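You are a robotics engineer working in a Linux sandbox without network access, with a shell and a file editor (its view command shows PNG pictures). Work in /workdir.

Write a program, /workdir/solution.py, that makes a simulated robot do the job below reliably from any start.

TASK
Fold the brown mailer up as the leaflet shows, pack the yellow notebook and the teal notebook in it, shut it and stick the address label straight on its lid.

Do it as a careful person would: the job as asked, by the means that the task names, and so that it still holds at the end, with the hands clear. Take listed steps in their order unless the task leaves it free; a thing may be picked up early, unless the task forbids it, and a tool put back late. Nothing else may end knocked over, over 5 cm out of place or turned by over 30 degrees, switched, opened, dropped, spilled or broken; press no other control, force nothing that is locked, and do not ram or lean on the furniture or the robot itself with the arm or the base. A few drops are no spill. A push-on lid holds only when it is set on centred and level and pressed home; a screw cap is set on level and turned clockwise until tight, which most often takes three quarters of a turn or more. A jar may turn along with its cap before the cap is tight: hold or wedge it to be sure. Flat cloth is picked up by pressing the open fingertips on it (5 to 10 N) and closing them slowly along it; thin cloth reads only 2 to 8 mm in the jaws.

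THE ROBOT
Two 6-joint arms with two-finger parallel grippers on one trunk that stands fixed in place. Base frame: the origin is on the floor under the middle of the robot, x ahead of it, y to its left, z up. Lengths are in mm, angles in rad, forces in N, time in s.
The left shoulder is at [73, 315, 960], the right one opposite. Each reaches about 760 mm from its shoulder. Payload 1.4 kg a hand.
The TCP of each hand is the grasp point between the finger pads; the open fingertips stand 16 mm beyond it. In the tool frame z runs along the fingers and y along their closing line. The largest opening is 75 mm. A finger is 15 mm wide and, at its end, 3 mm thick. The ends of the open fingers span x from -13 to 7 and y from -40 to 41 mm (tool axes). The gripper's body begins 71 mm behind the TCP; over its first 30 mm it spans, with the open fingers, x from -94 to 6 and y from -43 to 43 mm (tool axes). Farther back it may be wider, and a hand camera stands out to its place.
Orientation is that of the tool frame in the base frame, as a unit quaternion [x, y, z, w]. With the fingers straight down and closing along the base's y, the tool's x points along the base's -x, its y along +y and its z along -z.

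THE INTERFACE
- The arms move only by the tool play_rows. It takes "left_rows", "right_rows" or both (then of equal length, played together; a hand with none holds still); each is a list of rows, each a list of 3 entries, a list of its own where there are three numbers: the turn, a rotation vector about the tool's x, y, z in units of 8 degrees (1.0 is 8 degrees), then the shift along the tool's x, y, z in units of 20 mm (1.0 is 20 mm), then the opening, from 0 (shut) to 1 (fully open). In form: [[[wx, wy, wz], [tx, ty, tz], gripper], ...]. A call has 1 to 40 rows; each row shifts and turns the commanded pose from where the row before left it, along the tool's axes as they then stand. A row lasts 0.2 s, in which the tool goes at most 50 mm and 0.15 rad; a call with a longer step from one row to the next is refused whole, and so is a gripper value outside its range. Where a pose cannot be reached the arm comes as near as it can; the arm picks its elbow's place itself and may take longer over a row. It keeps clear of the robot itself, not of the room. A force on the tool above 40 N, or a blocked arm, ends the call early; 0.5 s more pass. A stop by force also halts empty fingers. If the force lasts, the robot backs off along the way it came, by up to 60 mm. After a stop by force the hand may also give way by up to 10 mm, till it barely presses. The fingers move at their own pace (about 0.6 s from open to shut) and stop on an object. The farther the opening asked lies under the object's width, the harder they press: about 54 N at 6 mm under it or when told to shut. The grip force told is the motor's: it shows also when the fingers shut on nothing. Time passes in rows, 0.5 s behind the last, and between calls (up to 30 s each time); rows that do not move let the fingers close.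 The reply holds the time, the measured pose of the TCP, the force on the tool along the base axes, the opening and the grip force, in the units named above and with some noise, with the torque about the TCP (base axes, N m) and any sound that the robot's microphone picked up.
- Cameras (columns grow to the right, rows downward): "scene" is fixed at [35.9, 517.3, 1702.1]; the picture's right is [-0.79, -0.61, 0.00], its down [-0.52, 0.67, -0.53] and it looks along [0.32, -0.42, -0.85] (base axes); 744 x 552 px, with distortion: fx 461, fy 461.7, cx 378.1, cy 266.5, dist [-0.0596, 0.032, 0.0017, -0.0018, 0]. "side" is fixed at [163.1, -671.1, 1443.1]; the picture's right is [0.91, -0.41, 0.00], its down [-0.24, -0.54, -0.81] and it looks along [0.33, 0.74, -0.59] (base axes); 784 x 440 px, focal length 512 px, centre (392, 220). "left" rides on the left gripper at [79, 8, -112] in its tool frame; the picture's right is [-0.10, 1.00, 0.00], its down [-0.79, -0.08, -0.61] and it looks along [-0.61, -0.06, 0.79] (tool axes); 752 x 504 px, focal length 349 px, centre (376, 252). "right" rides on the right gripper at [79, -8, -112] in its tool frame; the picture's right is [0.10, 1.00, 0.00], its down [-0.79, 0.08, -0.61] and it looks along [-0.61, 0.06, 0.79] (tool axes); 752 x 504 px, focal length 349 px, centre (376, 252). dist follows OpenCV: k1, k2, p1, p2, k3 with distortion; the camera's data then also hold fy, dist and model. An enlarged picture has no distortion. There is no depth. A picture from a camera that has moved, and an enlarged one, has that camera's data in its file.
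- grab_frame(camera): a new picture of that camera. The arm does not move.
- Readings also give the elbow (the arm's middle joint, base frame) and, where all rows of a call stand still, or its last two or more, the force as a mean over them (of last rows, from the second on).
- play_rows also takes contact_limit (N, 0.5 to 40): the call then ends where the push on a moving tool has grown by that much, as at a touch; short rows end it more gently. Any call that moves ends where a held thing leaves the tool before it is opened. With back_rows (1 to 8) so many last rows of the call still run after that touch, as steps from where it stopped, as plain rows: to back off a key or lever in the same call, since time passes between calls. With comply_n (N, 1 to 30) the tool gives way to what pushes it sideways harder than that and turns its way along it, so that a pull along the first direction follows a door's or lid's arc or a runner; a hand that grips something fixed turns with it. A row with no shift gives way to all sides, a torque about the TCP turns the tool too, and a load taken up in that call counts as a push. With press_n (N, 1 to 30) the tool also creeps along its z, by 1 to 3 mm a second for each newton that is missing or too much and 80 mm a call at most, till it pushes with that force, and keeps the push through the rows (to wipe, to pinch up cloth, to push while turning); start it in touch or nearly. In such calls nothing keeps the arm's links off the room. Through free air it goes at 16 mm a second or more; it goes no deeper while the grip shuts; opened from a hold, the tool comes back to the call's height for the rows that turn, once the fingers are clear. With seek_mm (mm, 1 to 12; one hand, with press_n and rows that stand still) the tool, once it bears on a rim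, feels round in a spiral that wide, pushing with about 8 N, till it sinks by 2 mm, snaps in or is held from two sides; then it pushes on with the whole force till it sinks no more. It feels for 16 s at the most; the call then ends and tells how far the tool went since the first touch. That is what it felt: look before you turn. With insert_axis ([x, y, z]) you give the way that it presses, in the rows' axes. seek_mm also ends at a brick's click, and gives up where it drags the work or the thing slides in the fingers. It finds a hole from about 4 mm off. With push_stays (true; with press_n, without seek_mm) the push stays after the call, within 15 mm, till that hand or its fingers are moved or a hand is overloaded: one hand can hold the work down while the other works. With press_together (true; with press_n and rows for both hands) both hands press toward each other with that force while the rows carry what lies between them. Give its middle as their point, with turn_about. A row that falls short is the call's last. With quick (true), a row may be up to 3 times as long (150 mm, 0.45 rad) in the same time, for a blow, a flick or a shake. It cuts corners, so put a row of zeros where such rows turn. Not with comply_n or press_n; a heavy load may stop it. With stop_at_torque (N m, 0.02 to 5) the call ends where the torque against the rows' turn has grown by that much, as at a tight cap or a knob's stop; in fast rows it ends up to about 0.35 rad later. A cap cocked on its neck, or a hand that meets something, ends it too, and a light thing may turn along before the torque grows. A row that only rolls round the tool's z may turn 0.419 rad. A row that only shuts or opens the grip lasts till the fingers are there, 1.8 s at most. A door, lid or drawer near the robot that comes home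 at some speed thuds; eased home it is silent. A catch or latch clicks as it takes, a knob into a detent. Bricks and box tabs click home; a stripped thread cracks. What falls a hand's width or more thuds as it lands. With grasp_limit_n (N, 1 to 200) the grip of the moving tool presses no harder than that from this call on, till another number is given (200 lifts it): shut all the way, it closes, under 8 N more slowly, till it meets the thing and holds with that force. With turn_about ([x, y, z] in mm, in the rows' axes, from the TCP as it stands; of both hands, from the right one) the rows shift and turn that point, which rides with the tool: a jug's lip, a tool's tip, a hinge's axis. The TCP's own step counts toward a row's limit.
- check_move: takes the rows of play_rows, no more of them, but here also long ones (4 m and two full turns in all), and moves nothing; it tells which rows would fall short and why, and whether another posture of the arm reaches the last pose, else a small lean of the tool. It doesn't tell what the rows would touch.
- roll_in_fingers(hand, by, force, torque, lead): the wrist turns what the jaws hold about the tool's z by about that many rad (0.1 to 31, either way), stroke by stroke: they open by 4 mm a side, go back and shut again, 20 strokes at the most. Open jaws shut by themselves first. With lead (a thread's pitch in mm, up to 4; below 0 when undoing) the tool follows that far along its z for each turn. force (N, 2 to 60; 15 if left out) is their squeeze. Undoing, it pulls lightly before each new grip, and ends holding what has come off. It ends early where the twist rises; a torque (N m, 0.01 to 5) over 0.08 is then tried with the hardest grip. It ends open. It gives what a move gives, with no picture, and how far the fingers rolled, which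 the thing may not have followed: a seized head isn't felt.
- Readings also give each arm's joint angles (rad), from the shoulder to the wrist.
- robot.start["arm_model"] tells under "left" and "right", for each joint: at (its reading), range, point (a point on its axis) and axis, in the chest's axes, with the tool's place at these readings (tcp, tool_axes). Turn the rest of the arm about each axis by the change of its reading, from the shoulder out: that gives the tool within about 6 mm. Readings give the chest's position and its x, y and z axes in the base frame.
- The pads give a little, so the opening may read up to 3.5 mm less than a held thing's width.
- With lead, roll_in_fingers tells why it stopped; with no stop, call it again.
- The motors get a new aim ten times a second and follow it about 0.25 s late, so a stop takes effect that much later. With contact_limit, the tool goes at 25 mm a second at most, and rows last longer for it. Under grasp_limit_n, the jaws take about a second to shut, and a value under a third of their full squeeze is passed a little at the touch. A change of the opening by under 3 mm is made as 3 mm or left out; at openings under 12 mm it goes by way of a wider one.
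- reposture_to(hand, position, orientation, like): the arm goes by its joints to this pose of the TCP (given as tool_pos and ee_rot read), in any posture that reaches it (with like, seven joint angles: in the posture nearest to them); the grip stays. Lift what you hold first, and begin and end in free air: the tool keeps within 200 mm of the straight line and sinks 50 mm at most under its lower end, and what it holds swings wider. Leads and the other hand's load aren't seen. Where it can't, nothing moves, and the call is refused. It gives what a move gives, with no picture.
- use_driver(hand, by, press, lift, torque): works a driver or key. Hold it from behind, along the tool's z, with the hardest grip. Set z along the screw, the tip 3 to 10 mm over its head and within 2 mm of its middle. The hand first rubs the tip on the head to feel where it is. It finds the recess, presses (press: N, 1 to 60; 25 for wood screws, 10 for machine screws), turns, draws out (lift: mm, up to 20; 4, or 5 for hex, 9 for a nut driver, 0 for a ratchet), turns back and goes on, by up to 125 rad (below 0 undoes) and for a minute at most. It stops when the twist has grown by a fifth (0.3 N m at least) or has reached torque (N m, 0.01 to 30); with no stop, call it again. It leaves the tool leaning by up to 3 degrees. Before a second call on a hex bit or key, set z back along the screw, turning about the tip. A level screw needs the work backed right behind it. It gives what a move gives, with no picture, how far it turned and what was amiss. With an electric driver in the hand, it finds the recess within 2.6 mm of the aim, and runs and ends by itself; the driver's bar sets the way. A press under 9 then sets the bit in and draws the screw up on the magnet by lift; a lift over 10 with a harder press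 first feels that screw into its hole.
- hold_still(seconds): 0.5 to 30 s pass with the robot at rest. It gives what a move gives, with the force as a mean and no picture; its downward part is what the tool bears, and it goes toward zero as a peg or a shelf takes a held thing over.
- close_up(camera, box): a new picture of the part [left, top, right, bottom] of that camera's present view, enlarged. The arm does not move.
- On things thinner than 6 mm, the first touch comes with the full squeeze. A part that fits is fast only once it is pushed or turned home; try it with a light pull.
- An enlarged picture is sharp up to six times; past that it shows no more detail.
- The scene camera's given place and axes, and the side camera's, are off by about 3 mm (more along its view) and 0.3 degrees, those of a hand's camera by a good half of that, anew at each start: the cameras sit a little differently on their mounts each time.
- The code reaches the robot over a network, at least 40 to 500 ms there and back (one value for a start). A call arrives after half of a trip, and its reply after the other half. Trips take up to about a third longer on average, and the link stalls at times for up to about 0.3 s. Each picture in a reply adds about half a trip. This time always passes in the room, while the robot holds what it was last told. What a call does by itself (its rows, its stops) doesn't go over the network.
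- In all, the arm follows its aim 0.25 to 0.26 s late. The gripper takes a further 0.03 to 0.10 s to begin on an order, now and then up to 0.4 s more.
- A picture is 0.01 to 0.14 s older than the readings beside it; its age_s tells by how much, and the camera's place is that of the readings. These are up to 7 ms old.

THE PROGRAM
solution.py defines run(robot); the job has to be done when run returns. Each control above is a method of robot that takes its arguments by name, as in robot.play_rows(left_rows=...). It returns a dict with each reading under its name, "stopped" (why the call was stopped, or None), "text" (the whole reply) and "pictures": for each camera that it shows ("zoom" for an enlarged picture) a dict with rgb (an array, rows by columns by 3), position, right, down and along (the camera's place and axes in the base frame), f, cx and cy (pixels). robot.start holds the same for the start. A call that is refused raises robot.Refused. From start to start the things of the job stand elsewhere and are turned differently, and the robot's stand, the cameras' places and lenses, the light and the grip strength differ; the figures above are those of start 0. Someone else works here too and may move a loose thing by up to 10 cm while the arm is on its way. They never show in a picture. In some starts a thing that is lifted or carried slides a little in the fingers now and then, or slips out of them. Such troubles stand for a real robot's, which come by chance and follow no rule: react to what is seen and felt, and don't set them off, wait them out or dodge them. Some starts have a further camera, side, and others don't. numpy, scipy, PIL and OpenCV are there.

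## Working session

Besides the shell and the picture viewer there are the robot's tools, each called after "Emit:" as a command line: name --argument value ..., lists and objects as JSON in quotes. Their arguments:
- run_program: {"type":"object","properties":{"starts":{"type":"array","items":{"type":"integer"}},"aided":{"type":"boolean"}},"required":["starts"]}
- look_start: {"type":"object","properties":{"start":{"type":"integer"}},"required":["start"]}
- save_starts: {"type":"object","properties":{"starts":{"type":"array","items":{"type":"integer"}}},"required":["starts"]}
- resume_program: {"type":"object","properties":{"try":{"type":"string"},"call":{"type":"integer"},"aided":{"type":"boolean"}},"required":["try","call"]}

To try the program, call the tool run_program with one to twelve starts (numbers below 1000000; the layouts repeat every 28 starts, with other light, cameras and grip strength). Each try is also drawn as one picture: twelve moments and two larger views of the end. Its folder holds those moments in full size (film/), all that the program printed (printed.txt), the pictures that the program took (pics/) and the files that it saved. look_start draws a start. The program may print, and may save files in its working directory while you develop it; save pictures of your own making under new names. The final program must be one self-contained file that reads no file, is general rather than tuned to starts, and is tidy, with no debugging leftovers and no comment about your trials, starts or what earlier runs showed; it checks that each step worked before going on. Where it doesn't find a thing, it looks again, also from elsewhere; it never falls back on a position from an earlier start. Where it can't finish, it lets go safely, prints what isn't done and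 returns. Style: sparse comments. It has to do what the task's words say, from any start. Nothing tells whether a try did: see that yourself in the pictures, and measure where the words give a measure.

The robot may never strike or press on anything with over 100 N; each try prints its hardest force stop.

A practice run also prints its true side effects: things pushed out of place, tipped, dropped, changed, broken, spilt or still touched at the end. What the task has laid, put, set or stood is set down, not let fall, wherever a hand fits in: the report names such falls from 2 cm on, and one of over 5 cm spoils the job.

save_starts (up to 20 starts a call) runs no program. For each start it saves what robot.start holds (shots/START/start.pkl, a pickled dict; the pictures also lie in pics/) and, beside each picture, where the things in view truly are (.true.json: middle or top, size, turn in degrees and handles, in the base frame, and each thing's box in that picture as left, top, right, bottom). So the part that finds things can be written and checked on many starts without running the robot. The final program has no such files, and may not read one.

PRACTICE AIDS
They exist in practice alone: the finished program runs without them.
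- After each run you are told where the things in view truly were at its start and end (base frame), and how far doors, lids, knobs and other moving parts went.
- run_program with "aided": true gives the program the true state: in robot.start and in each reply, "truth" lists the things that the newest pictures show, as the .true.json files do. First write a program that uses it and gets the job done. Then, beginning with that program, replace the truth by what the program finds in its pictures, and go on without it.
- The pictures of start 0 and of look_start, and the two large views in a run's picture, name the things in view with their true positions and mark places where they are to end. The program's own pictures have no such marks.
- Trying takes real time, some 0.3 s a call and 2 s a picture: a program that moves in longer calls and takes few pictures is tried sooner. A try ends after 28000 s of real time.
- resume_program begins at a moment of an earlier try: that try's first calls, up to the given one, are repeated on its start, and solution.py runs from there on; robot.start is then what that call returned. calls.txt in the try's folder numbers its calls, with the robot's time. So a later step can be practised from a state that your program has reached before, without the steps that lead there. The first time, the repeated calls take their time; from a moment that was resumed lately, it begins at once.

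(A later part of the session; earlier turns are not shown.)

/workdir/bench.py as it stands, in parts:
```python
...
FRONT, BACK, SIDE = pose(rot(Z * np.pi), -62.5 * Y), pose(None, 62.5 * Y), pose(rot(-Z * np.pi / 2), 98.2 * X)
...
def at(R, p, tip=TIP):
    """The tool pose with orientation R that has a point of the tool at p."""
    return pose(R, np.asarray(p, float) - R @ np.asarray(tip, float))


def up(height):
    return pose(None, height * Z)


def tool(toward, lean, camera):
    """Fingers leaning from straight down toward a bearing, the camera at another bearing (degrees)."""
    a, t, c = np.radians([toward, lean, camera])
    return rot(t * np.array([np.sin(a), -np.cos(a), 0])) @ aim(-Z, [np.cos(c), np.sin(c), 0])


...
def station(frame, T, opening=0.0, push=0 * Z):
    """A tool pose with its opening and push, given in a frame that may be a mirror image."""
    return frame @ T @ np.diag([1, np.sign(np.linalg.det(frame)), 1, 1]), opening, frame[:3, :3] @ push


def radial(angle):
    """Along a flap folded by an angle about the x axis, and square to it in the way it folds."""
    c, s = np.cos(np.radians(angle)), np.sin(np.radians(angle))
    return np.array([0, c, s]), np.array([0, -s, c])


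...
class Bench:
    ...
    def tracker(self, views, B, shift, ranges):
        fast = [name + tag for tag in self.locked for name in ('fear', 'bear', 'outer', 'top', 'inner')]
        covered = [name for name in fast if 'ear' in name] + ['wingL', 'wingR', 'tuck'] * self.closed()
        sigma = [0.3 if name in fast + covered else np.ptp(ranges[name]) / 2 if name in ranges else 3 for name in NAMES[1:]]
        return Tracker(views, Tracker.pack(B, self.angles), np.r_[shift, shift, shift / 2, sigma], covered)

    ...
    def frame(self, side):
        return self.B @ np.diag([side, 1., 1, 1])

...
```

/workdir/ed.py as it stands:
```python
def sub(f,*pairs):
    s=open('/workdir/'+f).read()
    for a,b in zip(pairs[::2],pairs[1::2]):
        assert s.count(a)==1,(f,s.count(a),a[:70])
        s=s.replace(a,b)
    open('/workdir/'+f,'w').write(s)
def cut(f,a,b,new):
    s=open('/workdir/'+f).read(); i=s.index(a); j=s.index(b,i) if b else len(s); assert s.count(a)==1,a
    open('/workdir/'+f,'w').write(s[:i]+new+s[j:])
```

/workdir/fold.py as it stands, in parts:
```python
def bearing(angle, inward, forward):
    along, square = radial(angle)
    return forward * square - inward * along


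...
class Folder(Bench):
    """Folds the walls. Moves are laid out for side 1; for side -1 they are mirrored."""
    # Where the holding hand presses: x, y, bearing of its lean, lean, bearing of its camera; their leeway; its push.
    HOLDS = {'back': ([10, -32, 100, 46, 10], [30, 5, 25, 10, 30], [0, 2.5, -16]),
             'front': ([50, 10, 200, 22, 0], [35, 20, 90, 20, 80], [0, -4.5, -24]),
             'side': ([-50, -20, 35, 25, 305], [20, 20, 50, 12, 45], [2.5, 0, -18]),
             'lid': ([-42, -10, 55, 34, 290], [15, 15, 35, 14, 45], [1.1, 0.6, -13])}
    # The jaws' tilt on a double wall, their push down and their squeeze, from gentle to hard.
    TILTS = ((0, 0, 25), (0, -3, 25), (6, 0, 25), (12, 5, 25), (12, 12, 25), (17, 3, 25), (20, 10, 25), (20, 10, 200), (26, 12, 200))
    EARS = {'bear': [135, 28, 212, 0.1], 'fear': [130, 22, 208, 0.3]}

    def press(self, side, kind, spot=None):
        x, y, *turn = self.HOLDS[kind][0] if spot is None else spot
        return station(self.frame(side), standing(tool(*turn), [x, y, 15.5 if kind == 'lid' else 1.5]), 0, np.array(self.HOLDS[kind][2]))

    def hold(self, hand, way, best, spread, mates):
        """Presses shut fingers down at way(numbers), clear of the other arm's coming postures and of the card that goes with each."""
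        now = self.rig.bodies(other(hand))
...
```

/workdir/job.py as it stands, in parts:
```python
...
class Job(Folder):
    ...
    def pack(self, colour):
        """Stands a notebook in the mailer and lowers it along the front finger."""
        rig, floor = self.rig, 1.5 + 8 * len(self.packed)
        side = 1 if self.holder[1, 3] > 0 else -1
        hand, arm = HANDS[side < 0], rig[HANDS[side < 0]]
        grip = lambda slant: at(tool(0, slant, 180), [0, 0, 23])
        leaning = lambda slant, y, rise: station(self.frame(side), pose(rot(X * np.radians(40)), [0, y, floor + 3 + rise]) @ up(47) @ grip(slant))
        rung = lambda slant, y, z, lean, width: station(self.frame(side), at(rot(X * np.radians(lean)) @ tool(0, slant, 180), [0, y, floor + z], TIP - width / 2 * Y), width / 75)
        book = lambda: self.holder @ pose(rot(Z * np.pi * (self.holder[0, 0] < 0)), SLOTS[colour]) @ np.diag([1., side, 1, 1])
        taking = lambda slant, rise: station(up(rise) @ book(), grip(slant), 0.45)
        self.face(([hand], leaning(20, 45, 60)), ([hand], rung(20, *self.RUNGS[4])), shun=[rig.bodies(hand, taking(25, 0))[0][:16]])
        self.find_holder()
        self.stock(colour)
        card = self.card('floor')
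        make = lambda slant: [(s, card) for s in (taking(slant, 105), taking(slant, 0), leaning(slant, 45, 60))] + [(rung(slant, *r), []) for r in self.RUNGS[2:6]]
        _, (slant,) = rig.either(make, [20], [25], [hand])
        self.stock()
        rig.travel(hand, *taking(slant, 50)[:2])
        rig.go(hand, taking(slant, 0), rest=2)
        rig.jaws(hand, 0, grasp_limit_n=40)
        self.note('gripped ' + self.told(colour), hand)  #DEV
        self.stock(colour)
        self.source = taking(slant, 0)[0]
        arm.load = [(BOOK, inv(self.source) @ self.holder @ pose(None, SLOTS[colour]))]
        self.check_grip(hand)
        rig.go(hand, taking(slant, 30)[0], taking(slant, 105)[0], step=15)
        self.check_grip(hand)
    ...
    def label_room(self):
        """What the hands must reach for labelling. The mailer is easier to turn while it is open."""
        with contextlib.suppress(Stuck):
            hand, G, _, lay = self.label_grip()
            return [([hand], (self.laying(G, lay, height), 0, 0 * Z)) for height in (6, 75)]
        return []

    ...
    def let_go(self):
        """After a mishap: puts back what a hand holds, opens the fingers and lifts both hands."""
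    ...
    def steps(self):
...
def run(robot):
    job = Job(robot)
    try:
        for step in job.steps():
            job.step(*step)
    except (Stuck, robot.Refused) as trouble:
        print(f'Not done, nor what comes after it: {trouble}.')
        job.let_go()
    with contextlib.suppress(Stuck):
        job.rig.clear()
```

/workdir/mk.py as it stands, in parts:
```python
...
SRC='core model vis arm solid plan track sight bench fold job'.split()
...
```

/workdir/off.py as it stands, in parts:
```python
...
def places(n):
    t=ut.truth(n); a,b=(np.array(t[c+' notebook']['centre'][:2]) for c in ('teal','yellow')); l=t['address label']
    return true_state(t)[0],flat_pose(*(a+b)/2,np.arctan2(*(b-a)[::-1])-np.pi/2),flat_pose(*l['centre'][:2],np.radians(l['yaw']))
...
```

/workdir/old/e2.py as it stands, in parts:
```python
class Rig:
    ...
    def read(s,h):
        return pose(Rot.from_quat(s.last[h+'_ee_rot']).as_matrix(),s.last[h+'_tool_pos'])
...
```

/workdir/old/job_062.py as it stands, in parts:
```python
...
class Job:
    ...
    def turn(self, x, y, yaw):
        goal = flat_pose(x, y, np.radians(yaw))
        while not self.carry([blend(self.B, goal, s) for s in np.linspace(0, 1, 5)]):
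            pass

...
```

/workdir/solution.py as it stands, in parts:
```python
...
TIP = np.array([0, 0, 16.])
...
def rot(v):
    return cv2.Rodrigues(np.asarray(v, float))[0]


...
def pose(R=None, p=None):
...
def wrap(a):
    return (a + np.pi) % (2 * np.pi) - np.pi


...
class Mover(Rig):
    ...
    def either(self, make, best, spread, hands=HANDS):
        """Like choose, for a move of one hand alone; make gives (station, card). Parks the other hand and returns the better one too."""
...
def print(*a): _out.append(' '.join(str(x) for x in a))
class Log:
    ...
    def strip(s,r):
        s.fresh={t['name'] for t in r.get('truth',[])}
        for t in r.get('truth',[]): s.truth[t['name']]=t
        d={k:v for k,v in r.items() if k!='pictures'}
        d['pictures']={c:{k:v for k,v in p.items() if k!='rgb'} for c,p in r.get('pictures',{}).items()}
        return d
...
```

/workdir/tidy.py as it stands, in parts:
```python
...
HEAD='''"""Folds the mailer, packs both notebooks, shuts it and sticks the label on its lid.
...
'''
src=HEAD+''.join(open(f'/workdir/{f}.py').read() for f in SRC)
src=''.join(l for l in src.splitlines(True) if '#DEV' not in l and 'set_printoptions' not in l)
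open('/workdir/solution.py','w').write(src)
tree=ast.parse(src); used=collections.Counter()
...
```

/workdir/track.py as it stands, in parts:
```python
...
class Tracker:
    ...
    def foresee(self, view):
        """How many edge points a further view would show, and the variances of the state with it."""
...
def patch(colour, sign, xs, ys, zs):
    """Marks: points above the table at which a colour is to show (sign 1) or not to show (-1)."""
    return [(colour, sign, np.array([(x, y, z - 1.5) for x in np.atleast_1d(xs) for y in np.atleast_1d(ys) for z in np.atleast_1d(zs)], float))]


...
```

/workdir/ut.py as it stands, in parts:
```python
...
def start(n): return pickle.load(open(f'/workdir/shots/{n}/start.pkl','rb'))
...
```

```bash
cd /workdir && python tidy.py && awk '{n=length($0); if(n>130)a++; if(n>140)b++; if(n>150)c++; if(n>160)d++} END{print a,b,c,d}' solution.py; python -c "import black" 2>&1 | tail -1; python -c "import autopep8" 2>&1 | tail -1; python -c "import yapf" 2>&1 | tail -1; which ruff; head -c 300 track.py | head -8; for f in core model vis arm solid plan track sight bench fold job; do echo "--- $f: $(grep -m1 -v '^$' $f.py)"; done; awk 'length($0)>140' solution.py | cut -c1-210
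```

```text
2347 lines; longest 206
87 41 18 11
ModuleNotFoundError: No module named 'black'
ModuleNotFoundError: No module named 'autopep8'
ModuleNotFoundError: No module named 'yapf'


NAMES = list(PANELS)
CORNER = np.array([-215.0, -125.0])


def _chart():
    """The number of the panel at each half millimetre of the flat blank."""
--- core: import collections
--- model: def _mirror(pts):
--- vis: def camera_pose(pic):
--- arm: class Arm(Chain):
--- solid: class Solid:
--- plan: def optimise(score, lo, hi, tries, enough):
--- track: NAMES = list(PANELS)
--- sight: def across(view, P, along, out, T=None):
--- bench: BOOK = block((-73, 73), (-4, 4), (-47, 47))
--- fold: def bearing(angle, inward, forward):
--- job: SAG = pose(rot(-0.1 * X)) @ pose(None, 31 * Y)  # from the grip to the middle of the hanging label
CAMERA = {s: [block((70, 101), (8 * s - 13, 8 * s + 13), (-139, -106), 3), block((-16, 72), (8 * s - 6, 8 * s + 6), (-131, -119), 3)] for s in (1, -1)}
        for first, second in ((real[:17] + real[20:], things + mate[0]), (told[:19], mate[1][:19]), (told[:17], STAND), (told[:13], told[17:20])):
        """make(*numbers) gives (station, the other arm, card to keep clear of) for moments of a move. Finds numbers near the best that leave room."""
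            self.state = max(tries, key=lambda s: self.agreement(s, panels) - 0.5 * ((s[i + 2] - self.mean[i + 2]) / self.sigma[i + 2]) ** 2)
    return [(colour, sign, np.array([(x, y, z - 1.5) for x in np.atleast_1d(xs) for y in np.atleast_1d(ys) for z in np.atleast_1d(zs)], float))]
    return patch(colour, 1, xs, y, zs) + patch(colour, -1, ends, y, zs) + patch(colour, -1, xs, y, 104 + edge) + patch(colour, -1, xs, [y - 14, y + 14], 124)
    return [mark for s in (1, -1) for mark in patch('bright', s, xs, s * edge - 42.5, 75) + patch('bright', s, (30 - s * edge) * both, ys, 75)]
FEEDER_MARKS = (label_marks(4) + patch('bright', 1, [-26, 26], np.linspace(-38, -10, 8), 75) + patch('bright', 1, np.linspace(-20, 20, 6), np.linspace(-12, 30, 6), 75)
        total += sum(sign * sample(view.shows(colour), view.project(apply(T, P + cover * (colour in SLOTS)))).sum() for colour, sign, P in marks)
            half = np.minimum(max(size * whole.f[0] / np.linalg.norm(around - T[:3, 3]), 60) * np.array([1, 0.8]), [whole.w / 2, whole.h / 2])
            view = View(self.robot.close_up(camera=camera, box=[int(v) for v in np.r_[uv - half, uv + half]])['pictures']['zoom'], whole.gain)
            T = self.look_pose(hand, target + RANDOM.uniform(-30, 30, 3) * [1, 1, 0], way, RANDOM.uniform(*distances), RANDOM.uniform(0, 2 * np.pi))
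        P = (places[..., :1] + 1j * places[..., 1:2]) + np.exp(1j * np.radians(places[..., 2:])) * (self.outline[:, 0] + 1j * self.outline[:, 1])
        self.rig.things['holder'] = [(HOLDER, self.holder)] + [(BOOK, self.holder @ pose(None, SLOTS[c])) for c in self.waiting if c != without]
        worth = lambda view: -0.5 * np.log(tracker.foresee(view)[1] + self.FINE ** 2) @ np.where(np.isin(np.arange(len(self.FINE)), wanted), 1, 0.3)
                rooms = [max(rig.clearance(h, (D @ T, opening, D[:3, :3] @ push), NOBODY, [], 16) for h in hands) for hands, (T, opening, push) in options[k][2]]
        """Slides the mailer toward a pose with two fingertips on it. It follows only in part, and turns only while it slides, so they go farther and in loops."""
        walls = lambda s: card_solids(blend(start, goal, s), self.angles, ['floor']) if self.angles['back'] > 45 > self.angles['lid'] else []
        poses = [pose(None, rot(2 * np.pi * loops * s * Z)[0] * min(22, 90 * loops * min(s, 1 - s))) @ way(T, s * end) for s in np.linspace(0, 1, int(10 * loops) + n)]
        grip = lambda x, slant, camera, lean: FRONT @ at(rot(X * np.radians(angle - 90 + lean)) @ tool(0, slant, 180 * (camera > 0)), x * X + 24 * radial(angle + lean)[0])
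            moments = [(B, rise, card_solids(B, self.angles, ['front'])) for B, rise in [(way[n - 1], 38), (way[0], 38)] + [(B, 0) for B in way[:n]]]
                hand, found = rig.either(lambda *x: [((up(rise) @ B @ grip(*x), 0.3, 0 * Z), card) for B, rise, card in moments], [0, 0, 0, 0 if self.locked else 12], [55, 25, 50, 6 if self.locked else 10])
            T = pusher(angle, length, np.interp(angle, [60, 85, 110, 114], [first, 40, 82, 170]), np.interp(angle, [0, 30, 90], [10, 20, 35]), 0, 20)
            return station(self.frame(side) @ FRONT, pose(None, away) @ T, 0, bearing(angle, 0 if np.any(away) else np.interp(angle, [25, 60], [5, 0]), force))
                        (near, front(150, 7)), (far, self.press(side, 'front')), (HANDS, self.pinch_way(self.frame(side) @ FRONT, 48, 180, -40, 0)(28))]
        return lambda angle, *push: self.touch(side, name + 'R', (135, 86 * sign), tool(toward, lean, camera - sign * turn * angle), *push, **{name + 'R': angle})
            return station(self.frame(side) @ SIDE, pose(None, away) @ T, width / 75, bearing(angle, 0 if np.any(away) else np.interp(angle, [20, 45], [3, 0]), force))
            make = lambda *x: [(self.ear_way(side, name, *x)(angle, 1.5), mate, card) for angle in (148, self.angles[name + tag] - 20, 40, 100)]
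        card = self.card('floor', back=self.angles['back']) + ([] if self.locked else self.card('floor', back=92, lid=self.angles['lid'] + 8))
        for stroke in (((90, 2, 1, 4), (105, 6.5, 0.7, 4), (120, 8.3, 1.5, 4), (132, 8.3, 2.6, 4)), ((105, 2, -1.5), (115, 4.2, 0.5), (135, 5.5, 2.3), (150, 6, 2.3))):
        self.expect(**{name + 'LR'[side > 0]: angles for name, angles in dict(outer=(0, 89, 95), top=(0, 80, 100), inner=(0, 95, 115)).items()})
    RUNGS = ((8, 54.5, 40, 14), (3.5, 53, 36, 30), (-15.5, 35.5, 24, 50), (-22, 23, 22, 58), (-26, 7, 20, 62), (-39, 7, 11, 62), (-39, 75, 11, 62))
        leaning = lambda slant, y, rise: station(self.frame(side), pose(rot(X * np.radians(40)), [0, y, floor + 3 + rise]) @ up(47) @ grip(slant))
        rung = lambda slant, y, z, lean, width: station(self.frame(side), at(rot(X * np.radians(lean)) @ tool(0, slant, 180), [0, y, floor + z], TIP - width / 2 * Y), width / 75)
        make = lambda slant: [(s, card) for s in (taking(slant, 105), taking(slant, 0), leaning(slant, 45, 60))] + [(rung(slant, *r), []) for r in self.RUNGS[2:6]]
            rig.go(hand, *[arc(angle, push, np.interp(angle, [90, 105, 120], [14, 7, 2])) for angle, push in zip(part, pushes)], step=5, turn=0.08)
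            way = self.curl(side, name, (87.3, 182), X, 214, (0, 0), 39, 4.5, **{name: (30, 90, 125)}, lid=self.angles['lid'] + np.array([-10, 0, 12]))
        way = lambda angle, *rest: self.clasp(1, 'tuck', (25, 255), 232, *rest, tuck=angle, lid=np.interp(angle, [0, 50, 88], [self.angles['lid'], 7, -7]))
        self.face(*[([hand], s) for s in stations + [way(6, 24, 4, 8), way(24, 24, 0, 5), way(76, 24, 52, 2), way(91, 35, -10, 11)]], *self.label_room())
        pressing = lambda force: lambda x: station(self.on_lid() @ np.diag([side, 1., 1, 1]), standing(tool(*x[2:]), [*x[:2], 0]), 0, -force * Z)
        rig.go(hand, *[way(lean, y, *moment) for y in np.linspace(36, -36, 8) for moment in ((6, 0), (0, 0), (0, 7), (0, 7), (0, 0), (6, 0))], step=8)which: no ruff in (/usr/local/sbin:/usr/local/bin:/usr/sbin:/usr/bin:/sbin:/bin)
```

```bash
cd /workdir && cat > /tmp/e.py <<'E'
import sys; sys.path.insert(0,'/workdir')
from ed import *
sub('job.py',"""        print(f'Not done, nor what comes after it: {trouble}.')
        job.let_go()
""","""        job.let_go()
        undone = dict.fromkeys(what for what, done, *_ in job.steps() if not done())
        print(f"Stopped: {trouble}. Not done: {', '.join(undone)}.")
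""")
sub('track.py',"""    return patch(colour, 1, xs, y, zs) + patch(colour, -1, ends, y, zs) + patch(colour, -1, xs, y, 104 + edge) + patch(colour, -1, xs, [y - 14, y + 14], 124)
""","""    above = patch(colour, -1, xs, y, 104 + edge) + patch(colour, -1, xs, [y - 14, y + 14], 124)
    return patch(colour, 1, xs, y, zs) + patch(colour, -1, ends, y, zs) + above
""")
sub('bench.py',"""        P = (places[..., :1] + 1j * places[..., 1:2]) + np.exp(1j * np.radians(places[..., 2:])) * (self.outline[:, 0] + 1j * self.outline[:, 1])
""","""        outline = self.outline[:, 0] + 1j * self.outline[:, 1]
        P = (places[..., :1] + 1j * places[..., 1:2]) + np.exp(1j * np.radians(places[..., 2:])) * outline
""")
sub('bench.py',"""        worth = lambda view: -0.5 * np.log(tracker.foresee(view)[1] + self.FINE ** 2) @ np.where(np.isin(np.arange(len(self.FINE)), wanted), 1, 0.3)
""","""        weights = np.where(np.isin(np.arange(len(self.FINE)), wanted), 1, 0.3)
        worth = lambda view: -0.5 * np.log(tracker.foresee(view)[1] + self.FINE ** 2) @ weights
""")
sub('bench.py',"""        grip = lambda x, slant, camera, lean: FRONT @ at(rot(X * np.radians(angle - 90 + lean)) @ tool(0, slant, 180 * (camera > 0)), x * X + 24 * radial(angle + lean)[0])
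        for n in range""","""        best, spread = [0, 0, 0, 0 if self.locked else 12], [55, 25, 50, 6 if self.locked else 10]

        def grip(x, slant, camera, lean):
            R = rot(X * np.radians(angle - 90 + lean)) @ tool(0, slant, 180 * (camera > 0))
            return FRONT @ at(R, x * X + 24 * radial(angle + lean)[0])

        for n in range""")
sub('bench.py',"""            with contextlib.suppress(Stuck):
                hand, found = rig.either(lambda *x: [((up(rise) @ B @ grip(*x), 0.3, 0 * Z), card) for B, rise, card in moments], [0, 0, 0, 0 if self.locked else 12], [55, 25, 50, 6 if self.locked else 10])
""","""            make = lambda *x: [((up(rise) @ B @ grip(*x), 0.3, 0 * Z), card) for B, rise, card in moments]
            with contextlib.suppress(Stuck):
                hand, found = rig.either(make, best, spread)
""")
sub('fold.py',"""        for stroke in (((90, 2, 1, 4), (105, 6.5, 0.7, 4), (120, 8.3, 1.5, 4), (132, 8.3, 2.6, 4)), ((105, 2, -1.5), (115, 4.2, 0.5), (135, 5.5, 2.3), (150, 6, 2.3))):
""","""        for stroke in self.STROKES:
""")
sub('fold.py',"""    EARS = {""","""    # Two strokes that roll a wall over: angle, push forward, push toward the crease, and how much nearer to it the finger bears.
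    STROKES = (((90, 2, 1, 4), (105, 6.5, 0.7, 4), (120, 8.3, 1.5, 4), (132, 8.3, 2.6, 4)),
               ((105, 2, -1.5, 0), (115, 4.2, 0.5, 0), (135, 5.5, 2.3, 0), (150, 6, 2.3, 0)))
    # The hand at an ear: bearing of its lean, lean, bearing of its camera, and its share of the ear's turn.
    EARS = {""")
sub('job.py',"""        leaning = lambda slant, y, rise: station(self.frame(side), pose(rot(X * np.radians(40)), [0, y, floor + 3 + rise]) @ up(47) @ grip(slant))
        rung = lambda slant, y, z, lean, width: station(self.frame(side), at(rot(X * np.radians(lean)) @ tool(0, slant, 180), [0, y, floor + z], TIP - width / 2 * Y), width / 75)
""","")
sub('job.py',"""grip(slant), 0.45)
""","""grip(slant), 0.45)

        def leaning(slant, y, rise):
            return station(self.frame(side), pose(rot(X * np.radians(40)), [0, y, floor + 3 + rise]) @ up(47) @ grip(slant))

        def rung(slant, y, z, lean, width):
            T = at(rot(X * np.radians(lean)) @ tool(0, slant, 180), [0, y, floor + z], TIP - width / 2 * Y)
            return station(self.frame(side), T, width / 75)

""")
sub('fold.py',"""            return station(self.frame(side) @ FRONT, pose(None, away) @ T, 0, bearing(angle, 0 if np.any(away) else np.interp(angle, [25, 60], [5, 0]), force))
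""","""            inward = 0 if np.any(away) else np.interp(angle, [25, 60], [5, 0])
            return station(self.frame(side) @ FRONT, pose(None, away) @ T, 0, bearing(angle, inward, force))
""")
sub('fold.py',"""            return station(self.frame(side) @ SIDE, pose(None, away) @ T, width / 75, bearing(angle, 0 if np.any(away) else np.interp(angle, [20, 45], [3, 0]), force))
""","""            inward = 0 if np.any(away) else np.interp(angle, [20, 45], [3, 0])
            return station(self.frame(side) @ SIDE, pose(None, away) @ T, width / 75, bearing(angle, inward, force))
""")
E
python /tmp/e.py && python - <<'E'
s=open('/workdir/tidy.py').read()
s=s.replace("""src=HEAD+''.join(open(f'/workdir/{f}.py').read() for f in SRC)
""","""TITLES=dict(model="The mailer's blank",vis='Pictures',arm='Moving the soft arms',solid='Keeping clear of things',track="Measuring the mailer's creases",sight='Cameras and their calibration',bench='Placing the mailer',fold='Folding the walls',job='Packing, shutting and labelling')
src=HEAD+''.join((f'\\n\\n# --- {TITLES[f]} ---\\n\\n'+open(f'/workdir/{f}.py').read().lstrip('\\n')) if f in TITLES else open(f'/workdir/{f}.py').read() for f in SRC)
""")
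s=s.replace("""open('/workdir/solution.py','w')""","""import io,tokenize,textwrap
LIMIT=130
def wrap_once(src):
    lines=src.split('\\n'); stack=[]; prev=None; cands=collections.defaultdict(list)
    for t in tokenize.generate_tokens(io.StringIO(src).readline):
        r,c=t.start; line=lines[r-1] if r<=len(lines) else ''
        if len(line)>LIMIT:
            ind=len(line)-len(line.lstrip())
            if t.type==tokenize.STRING and t.string.startswith('\"\"\"') and t.start[0]==t.end[0]:
                parts=line.strip().split('. '); k=max(range(1,len(parts)),key=lambda k:-abs(len('. '.join(parts[:k]))-len(line)/2),default=0)
                lines[r-1:r]=[' '*ind+'. '.join(parts[:k])+'.',' '*ind+'. '.join(parts[k:])] if k else textwrap.wrap(line,LIMIT-10,subsequent_indent=' '*ind); return '\\n'.join(lines)
            if t.type==tokenize.COMMENT:
                lines[r-1:r]=[' '*ind+'# '+p for p in textwrap.wrap(t.string[2:],LIMIT-12)] if c==ind else [' '*ind+'# '+t.string[2].upper()+t.string[3:]+'.',line[:c].rstrip()]; return '\\n'.join(lines)
            if stack and prev and prev.start[0]==r and c<=LIMIT and line[c-1]==' ' and not any(k[2] for k in stack):
                kind=0 if t.string=='for' else 1 if prev.string==',' and not lam else 2 if t.string in('if','else','and','or') else 3 if t.string in '+-' and line[c+1]==' ' else 4 if t.string in '@*' and line[c+1]==' ' else None
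                if kind is not None:
                    col=stack[-1][1]+1; rest=len(line)-c; hang=col+rest>LIMIT
                    if c>col+6: cands[r].append((len(stack)*3+kind*1.2+4.5*hang+(ind+8+rest>LIMIT)*3+(rest<14)*3+abs(c-len(line)*0.58)/30,c,ind+8 if hang else col))
        if t.type==tokenize.OP and t.string in '([{': stack.append((r,c,False))
        elif t.type==tokenize.FSTRING_START: stack.append((r,c,True))
        elif t.type==tokenize.FSTRING_END or t.type==tokenize.OP and t.string in ')]}': stack.pop()
        if t.string in('lambda','for'): lam=True
        elif prev is None or t.string in(':','in'): lam=False
        prev=t
    if cands:
        for r in sorted(cands,reverse=True):
            _,c,col=min(cands[r]); line=lines[r-1]; lines[r-1:r]=[line[:c].rstrip(),' '*col+line[c:]]
        return '\\n'.join(lines)
def shape(s): return re.sub(r'(\\\\n)? +',' ',ast.dump(ast.parse(s)))
before=shape(src)
while (new:=wrap_once(src)): src=new
assert shape(src)==before
open('/workdir/solution.py','w')""")
open('/workdir/tidy.py','w').write(s)
E
cp solution.py /tmp/before.py; python tidy.py; diff /tmp/before.py solution.py | grep '^>' | cut -c3- | head -330
```

```text
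2464 lines; longest 130
# --- The mailer's blank ---

# --- Pictures ---

# --- Moving the soft arms ---

                plans[h] += [(self[h].joints_for(blend(A, B, s)), ga + (gb - ga) * s, fa + (fb - fa) * s)
                             for s in np.arange(1, n + 1) / n]
# --- Keeping clear of things ---

PALM = [block((-94, 6.5), (-43, 43), (-92, -64), 3), drum((-44, 0, -92), (-44, 0, -200), 31),
        block((-94, -70), (-15, 15), (-111, -92), 3)]
CAMERA = {s: [block((70, 101), (8 * s - 13, 8 * s + 13), (-139, -106), 3),
              block((-16, 72), (8 * s - 6, 8 * s + 6), (-131, -119), 3)] for s in (1, -1)}
WRIST = [drum((280, 0, 250), (358, 0, 250), 36), drum((265, -38, 324), (265, 38, 324), 36),
         block((265, 345), (-32, 32), (260, 345), 25)]
UPPER_ARM = [block((-15, 55), (-35, 35), (0, 264), 40), drum((20, -64, 264), (20, 64, 264), 58),
             drum((20, -55, 0), (20, 55, 0), 60)]
        return hand_solids(arm, T, arm.grip if opening is None else opening, q + arm.errors[:6], True) + [(s, T @ P)
                                                                                                          for s, P in arm.load]
            n = int(8 / pace * max(max(np.linalg.norm(D[:3, 3]) / 34, np.linalg.norm(rotvec(D[:3, :3])) / 0.12)
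                                   for D in steps)) + 1
        # After a stop, the command shows only in where the arm comes to rest in free air.
        shown = arm.fk(arm.q + arm.DRAG * arm.way)
        for first, second in ((real[:17] + real[20:], things + mate[0]),
                              (told[:19], mate[1][:19]), (told[:17], STAND), (told[:13], told[17:20])):
        """make(*numbers) gives (station, the other arm, card to keep clear of) for moments of a move.
        Finds numbers near the best that leave room."""
        """Like choose, for a move of one hand alone; make gives (station, card).
        Parks the other hand and returns the better one too."""
# --- Measuring the mailer's creases ---

# Per point: its panel, place and direction across; in the picture its place and a millimetre across and along; half the
# width of its line.
    P, out, normal = np.einsum('nij,nj->ni', R, RIM[keep]) + poses[panel, :3,
                                                                   3], np.einsum('nij,nj->ni', R, RIM_OUT[keep]), R[:, :, 2]
    own, inside, beyond = first_hit(poses, eye,
                                    np.vstack([near, near - 3 * across, P + (half[:, None] + 2.5) * across])).reshape(3, -1)
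    """Fits the mailer's place and creases to the edges in some views.
    The state is x, y, yaw and the creases, in mm and degrees."""
            self.state = max(tries, key=lambda s: self.agreement(s, panels)
                             - 0.5 * ((s[i + 2] - self.mean[i + 2]) / self.sigma[i + 2]) ** 2)
    return [(colour, sign,
             np.array([(x, y, z - 1.5) for x in np.atleast_1d(xs) for y in np.atleast_1d(ys) for z in np.atleast_1d(zs)], float))]
    above = patch(colour, -1, xs, y, 104 + edge) + patch(colour, -1, xs, [y - 14, y + 14], 124)
    return patch(colour, 1, xs, y, zs) + patch(colour, -1, ends, y, zs) + above
    return [mark for s in (1, -1)
            for mark in patch('bright', s, xs, s * edge - 42.5, 75) + patch('bright', s, (30 - s * edge) * both, ys, 75)]
FEEDER_MARKS = (label_marks(4) + patch('bright', 1, [-26, 26], np.linspace(-38, -10, 8), 75)
                + patch('bright', 1, np.linspace(-20, 20, 6), np.linspace(-12, 30, 6), 75)
                + patch('bright', -1, [-48, 48], np.linspace(0, 88, 8), 75)
                + patch('bright', -1, np.linspace(-40, 40, 6), [65, 85], 75))
        total += sum(sign * sample(view.shows(colour), view.project(apply(T, P + cover * (colour in SLOTS)))).sum()
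                     for colour, sign, P in marks)
    """The best pose on the table within the arms' reach for marks, with its likeness; yaws are in degrees.
    Wrong places are left out."""
        maps.append((rows, cv2.blur(sum(sample(view.shows(colour), view.project(grid)) for view in views),
                                    (2, 2), anchor=(0, 0))))
# --- Cameras and their calibration ---

            half = np.minimum(max(size * whole.f[0] / np.linalg.norm(around - T[:3, 3]), 60) * np.array([1, 0.8]),
                              [whole.w / 2, whole.h / 2])
            view = View(self.robot.close_up(camera=camera,
                                            box=[int(v) for v in np.r_[uv - half, uv + half]])['pictures']['zoom'], whole.gain)
            T = self.look_pose(hand, target + RANDOM.uniform(-30, 30, 3) * [1, 1, 0],
                               way, RANDOM.uniform(*distances), RANDOM.uniform(0, 2 * np.pi))
            if T[0, 3] < 570 and abs(T[1, 3]) < 470 and arm.slack(T) > 0.15 and rig.room(hand, arm.joints_for(T),
                                                                                         0, around) >= 25:
        miss = lambda e: np.concatenate([((v.project(apply(B, P), arm.camera(v.q, e)) - seen) * n).sum(1)
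                                         for v, (P, seen, n) in matches])
            misses = np.array([np.median(np.abs(((v.project(apply(B, P)) - seen) * n).sum(1)))
                               for v, (P, seen, n) in matches if len(P)])
# --- Placing the mailer ---

        self.grid = np.stack(np.meshgrid(x + np.arange(-90, 181, 15),
                                         np.arange(-345, 346, 15), np.arange(0, 360, 10), indexing='ij'), -1)
        outline = self.outline[:, 0] + 1j * self.outline[:, 1]
        P = (places[..., :1] + 1j * places[..., 1:2]) + np.exp(1j * np.radians(places[..., 2:])) * outline
        self.rig.things['holder'] = [(HOLDER, self.holder)] + [(BOOK, self.holder @ pose(None, SLOTS[c]))
                                                               for c in self.waiting if c != without]
        self.rig.things['mailer'] = card_solids(self.B,
                                                self.angles) + (card_solids(self.B, {**self.angles, **coming}) if coming else [])
                B = locate(views, mailer_marks(self.angles),
                           np.degrees(yaw_of(B)) + np.arange(-turn, turn + 1, 4), B[:2, 3], 140)[1]
        weights = np.where(np.isin(np.arange(len(self.FINE)), wanted), 1, 0.3)
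        worth = lambda view: -0.5 * np.log(tracker.foresee(view)[1] + self.FINE ** 2) @ weights
                rooms = [max(rig.clearance(h, (D @ T, opening, D[:3, :3] @ push), NOBODY, [], 16) for h in hands)
                         for hands, (T, opening, push) in options[k][2]]
        """Slides the mailer toward a pose with two fingertips on it.
        It follows only in part, and turns only while it slides, so they go farther and in loops."""
                slack = np.minimum.accumulate([min(rig[hand].slack(way(T, s)), (way(T, s)[0, 3] - rig.rim - 45) / 100)
                                               for s in shares])
        walls = lambda s: card_solids(blend(start, goal, s), self.angles,
                                      ['floor']) if self.angles['back'] > 45 > self.angles['lid'] else []
        poses = [pose(None, rot(2 * np.pi * loops * s * Z)[0] * min(22, 90 * loops * min(s, 1 - s))) @ way(T, s * end)
                 for s in np.linspace(0, 1, int(10 * loops) + n)]
        best, spread = [0, 0, 0, 0 if self.locked else 12], [55, 25, 50, 6 if self.locked else 10]

        def grip(x, slant, camera, lean):
            R = rot(X * np.radians(angle - 90 + lean)) @ tool(0, slant, 180 * (camera > 0))
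            return FRONT @ at(R, x * X + 24 * radial(angle + lean)[0])

            moments = [(B, rise, card_solids(B, self.angles, ['front']))
                       for B, rise in [(way[n - 1], 38), (way[0], 38)] + [(B, 0) for B in way[:n]]]
            make = lambda *x: [((up(rise) @ B @ grip(*x), 0.3, 0 * Z), card) for B, rise, card in moments]
                hand, found = rig.either(make, best, spread)
# --- Folding the walls ---

    TILTS = ((0, 0, 25), (0, -3, 25), (6, 0, 25), (12, 5, 25), (12, 12, 25),
             (17, 3, 25), (20, 10, 25), (20, 10, 200), (26, 12, 200))
    # Two strokes that roll a wall over: angle, push forward, push toward the crease, and how much nearer to it the finger bears.
    STROKES = (((90, 2, 1, 4), (105, 6.5, 0.7, 4), (120, 8.3, 1.5, 4), (132, 8.3, 2.6, 4)),
               ((105, 2, -1.5, 0), (115, 4.2, 0.5, 0), (135, 5.5, 2.3, 0), (150, 6, 2.3, 0)))
    # The hand at an ear: bearing of its lean, lean, bearing of its camera, and its share of the ear's turn.
        return station(self.frame(side), standing(tool(*turn), [x, y, 15.5 if kind == 'lid' else 1.5]),
                       0, np.array(self.HOLDS[kind][2]))
        """Presses shut fingers down at way(numbers), clear of the other arm's coming postures and of the card that goes
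        with each."""
            rig.go(hand, *[way(angle, 1.3 * min(1, angle / 15), np.interp(angle, [16, 28], [6.5, 3.5])) for angle in arc],
                   step=10, rest=8)
        rig, make = self.rig, lambda x, slant, top: [(self.pinch_way(frame, length, camera, x, slant)(tilt), card)
                                                     for tilt in (top, 0)]
            T = pusher(angle, length, np.interp(angle, [60, 85, 110, 114], [first, 40, 82, 170]),
                       np.interp(angle, [0, 30, 90], [10, 20, 35]), 0, 20)
            inward = 0 if np.any(away) else np.interp(angle, [25, 60], [5, 0])
            return station(self.frame(side) @ FRONT, pose(None, away) @ T, 0, bearing(angle, inward, force))
                        (far, back(105, 2)), (far, back(155, 10)),
                        (near, self.press(side, 'back')), (near, front(20, 0, [0, 12, 0])),
                        (near, front(150, 7)), (far, self.press(side, 'front')),
                        (HANDS, self.pinch_way(self.frame(side) @ FRONT, 48, 180, -40, 0)(28))]
        mates = [(rig.bodies(hand, way(angle, force)), self.card('floor', back=min(angle, 143)))
                 for angle, force in ((155, 10), (110, 2))]
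        rig.go(hand, *[way(angle, force, 0.5 * force) for angle, force in ((111, 1.7), (112, 2.2), (113, 3), (114, 4.6))],
               step=10, rest=1)
        mates = [(rig.bodies(hand, way(angle, 7)), self.card('floor', 'outerL', 'outerR', front=angle))
                 for angle in (150, 20, 50, 90, 130)]
        return lambda angle, *push: self.touch(side, name + 'R', (135, 86 * sign),
                                               tool(toward, lean, camera - sign * turn * angle), *push, **{name + 'R': angle})
            T = pusher(angle, 101, np.interp(angle, [50, 90], [first, 29]),
                       lean, 0, np.interp(angle, [10, 80], [30, 4]), slant, width)
            inward = 0 if np.any(away) else np.interp(angle, [20, 45], [3, 0])
            return station(self.frame(side) @ SIDE, pose(None, away) @ T, width / 75, bearing(angle, inward, force))
        T = pusher(angle, 53, np.interp(angle, [90, 150, 180], [30, 32, 16]) + deeper,
                   np.interp(angle, [90, 160], [20, 0]), 0, 4, 33, 52)
        return [self.roll_way(side, 185, 5), self.wipe_way(side, 12, 5),
                self.roll_way(side, 120, 5), self.wipe_way(side, 12, 3, -9, 15)]
        card = self.card('floor', *[name + tag for name in ('outer', 'top', 'inner')],
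                         back=self.angles['back'] - 4 * (not self.locked))
            make = lambda *x: [(self.ear_way(side, name, *x)(angle, 1.5), mate, card)
                               for angle in (148, self.angles[name + tag] - 20, 40, 100)]
        stations = self.roll_stations(side) + [self.ear_way(side, name, *x)(angle, 1.5)
                                               for name, x in ears.items() for angle in (148, 90)]
        card = self.card('floor', back=self.angles['back']) + ([] if self.locked
                                                               else self.card('floor', back=92, lid=self.angles['lid'] + 8))
        for stroke in self.STROKES:
        rig.go(hand, *[self.wipe_way(side, height, 3) for height in (52, 44, 34, 22, 12)],
               self.wipe_way(side, 12, 1), step=6, rest=1)
            return station(self.frame(side) @ SIDE,
                           at(R, [4, out, high], TIP + width / 2 * Y * np.sign(R[1, 1])), width / 75, -force * Y)
        self.expect(**{name + 'LR'[side > 0]: angles
                       for name, angles in dict(outer=(0, 89, 95), top=(0, 80, 100), inner=(0, 95, 115)).items()})
        ridge = lambda height, force=0: station(self.frame(side) @ SIDE,
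                                                standing(tool(180, 33, 0), [4, -3.4, height]), 0, -force * Z)
        self.angles.update({name + tag: angle
                            for name, angle in dict(fear=89.5, bear=89.5, outer=89.4, top=86.5, inner=92.7).items()})
# --- Packing, shutting and labelling ---

    RUNGS = ((8, 54.5, 40, 14), (3.5, 53, 36, 30), (-15.5, 35.5, 24, 50), (-22, 23, 22, 58),
             (-26, 7, 20, 62), (-39, 7, 11, 62), (-39, 75, 11, 62))

        def leaning(slant, y, rise):
            return station(self.frame(side), pose(rot(X * np.radians(40)), [0, y, floor + 3 + rise]) @ up(47) @ grip(slant))

        def rung(slant, y, z, lean, width):
            T = at(rot(X * np.radians(lean)) @ tool(0, slant, 180), [0, y, floor + z], TIP - width / 2 * Y)
            return station(self.frame(side), T, width / 75)

        self.face(([hand], leaning(20, 45, 60)), ([hand], rung(20, *self.RUNGS[4])),
                  shun=[rig.bodies(hand, taking(25, 0))[0][:16]])
        make = lambda slant: [(s, card) for s in (taking(slant, 105), taking(slant, 0),
                                                  leaning(slant, 45, 60))] + [(rung(slant, *r), []) for r in self.RUNGS[2:6]]
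            rig.go(hand, *[arc(angle, push, np.interp(angle, [90, 105, 120], [14, 7, 2])) for angle, push in zip(part, pushes)],
                   step=5, turn=0.08)
            way = self.curl(side, name, (87.3, 182), X, 214, (0, 0), 39, 4.5,
                            **{name: (30, 90, 125)}, lid=self.angles['lid'] + np.array([-10, 0, 12]))
        way = lambda angle, *rest: self.clasp(1, 'tuck', (25, 255), 232, *rest, tuck=angle,
                                              lid=np.interp(angle, [0, 50, 88], [self.angles['lid'], 7, -7]))
        """Two fingertips astride the lid's front crease; the hand leans about the one that is on the lid, at a depth
        behind the crease."""
        """Pinches the tuck flap in and bears straight down, which doesn't push the mailer away, until the flap is
        behind the front wall."""
        self.face(*[([hand], s) for s in stations + [way(6, 24, 4, 8), way(24, 24, 0, 5),
                                                     way(76, 24, 52, 2), way(91, 35, -10, 11)]], *self.label_room())
        return self.feeder @ pose(rot(-X * np.radians(pitch)),
                                  np.add([0, bend, 73.5], shift)) @ pose(None, (-31 - bend) * Y) @ grip
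                poses = [(taking(G, pitch, -31), 0.48), (taking(G, pitch, -31) @ up(-30), 0.48),
                         (taking(G, pitch, -18, [0, -25, 45]), 0)]
        pressing = lambda force: lambda x: station(self.on_lid() @ np.diag([side, 1., 1, 1]),
                                                   standing(tool(*x[2:]), [*x[:2], 0]), 0, -force * Z)
        way = lambda lean, y, rise=0, force=0: station(self.on_lid(),
                                                       standing(tool(90, lean, 270), [0, y, rise], 0.45), 0.45, -force * Z)
        rig.go(hand, *[way(lean, y, *moment) for y in np.linspace(36, -36, 8)
                       for moment in ((6, 0), (0, 0), (0, 7), (0, 7), (0, 0), (6, 0))], step=8)
        undone = dict.fromkeys(what for what, done, *_ in job.steps() if not done())
        print(f"Stopped: {trouble}. Not done: {', '.join(undone)}.")
```

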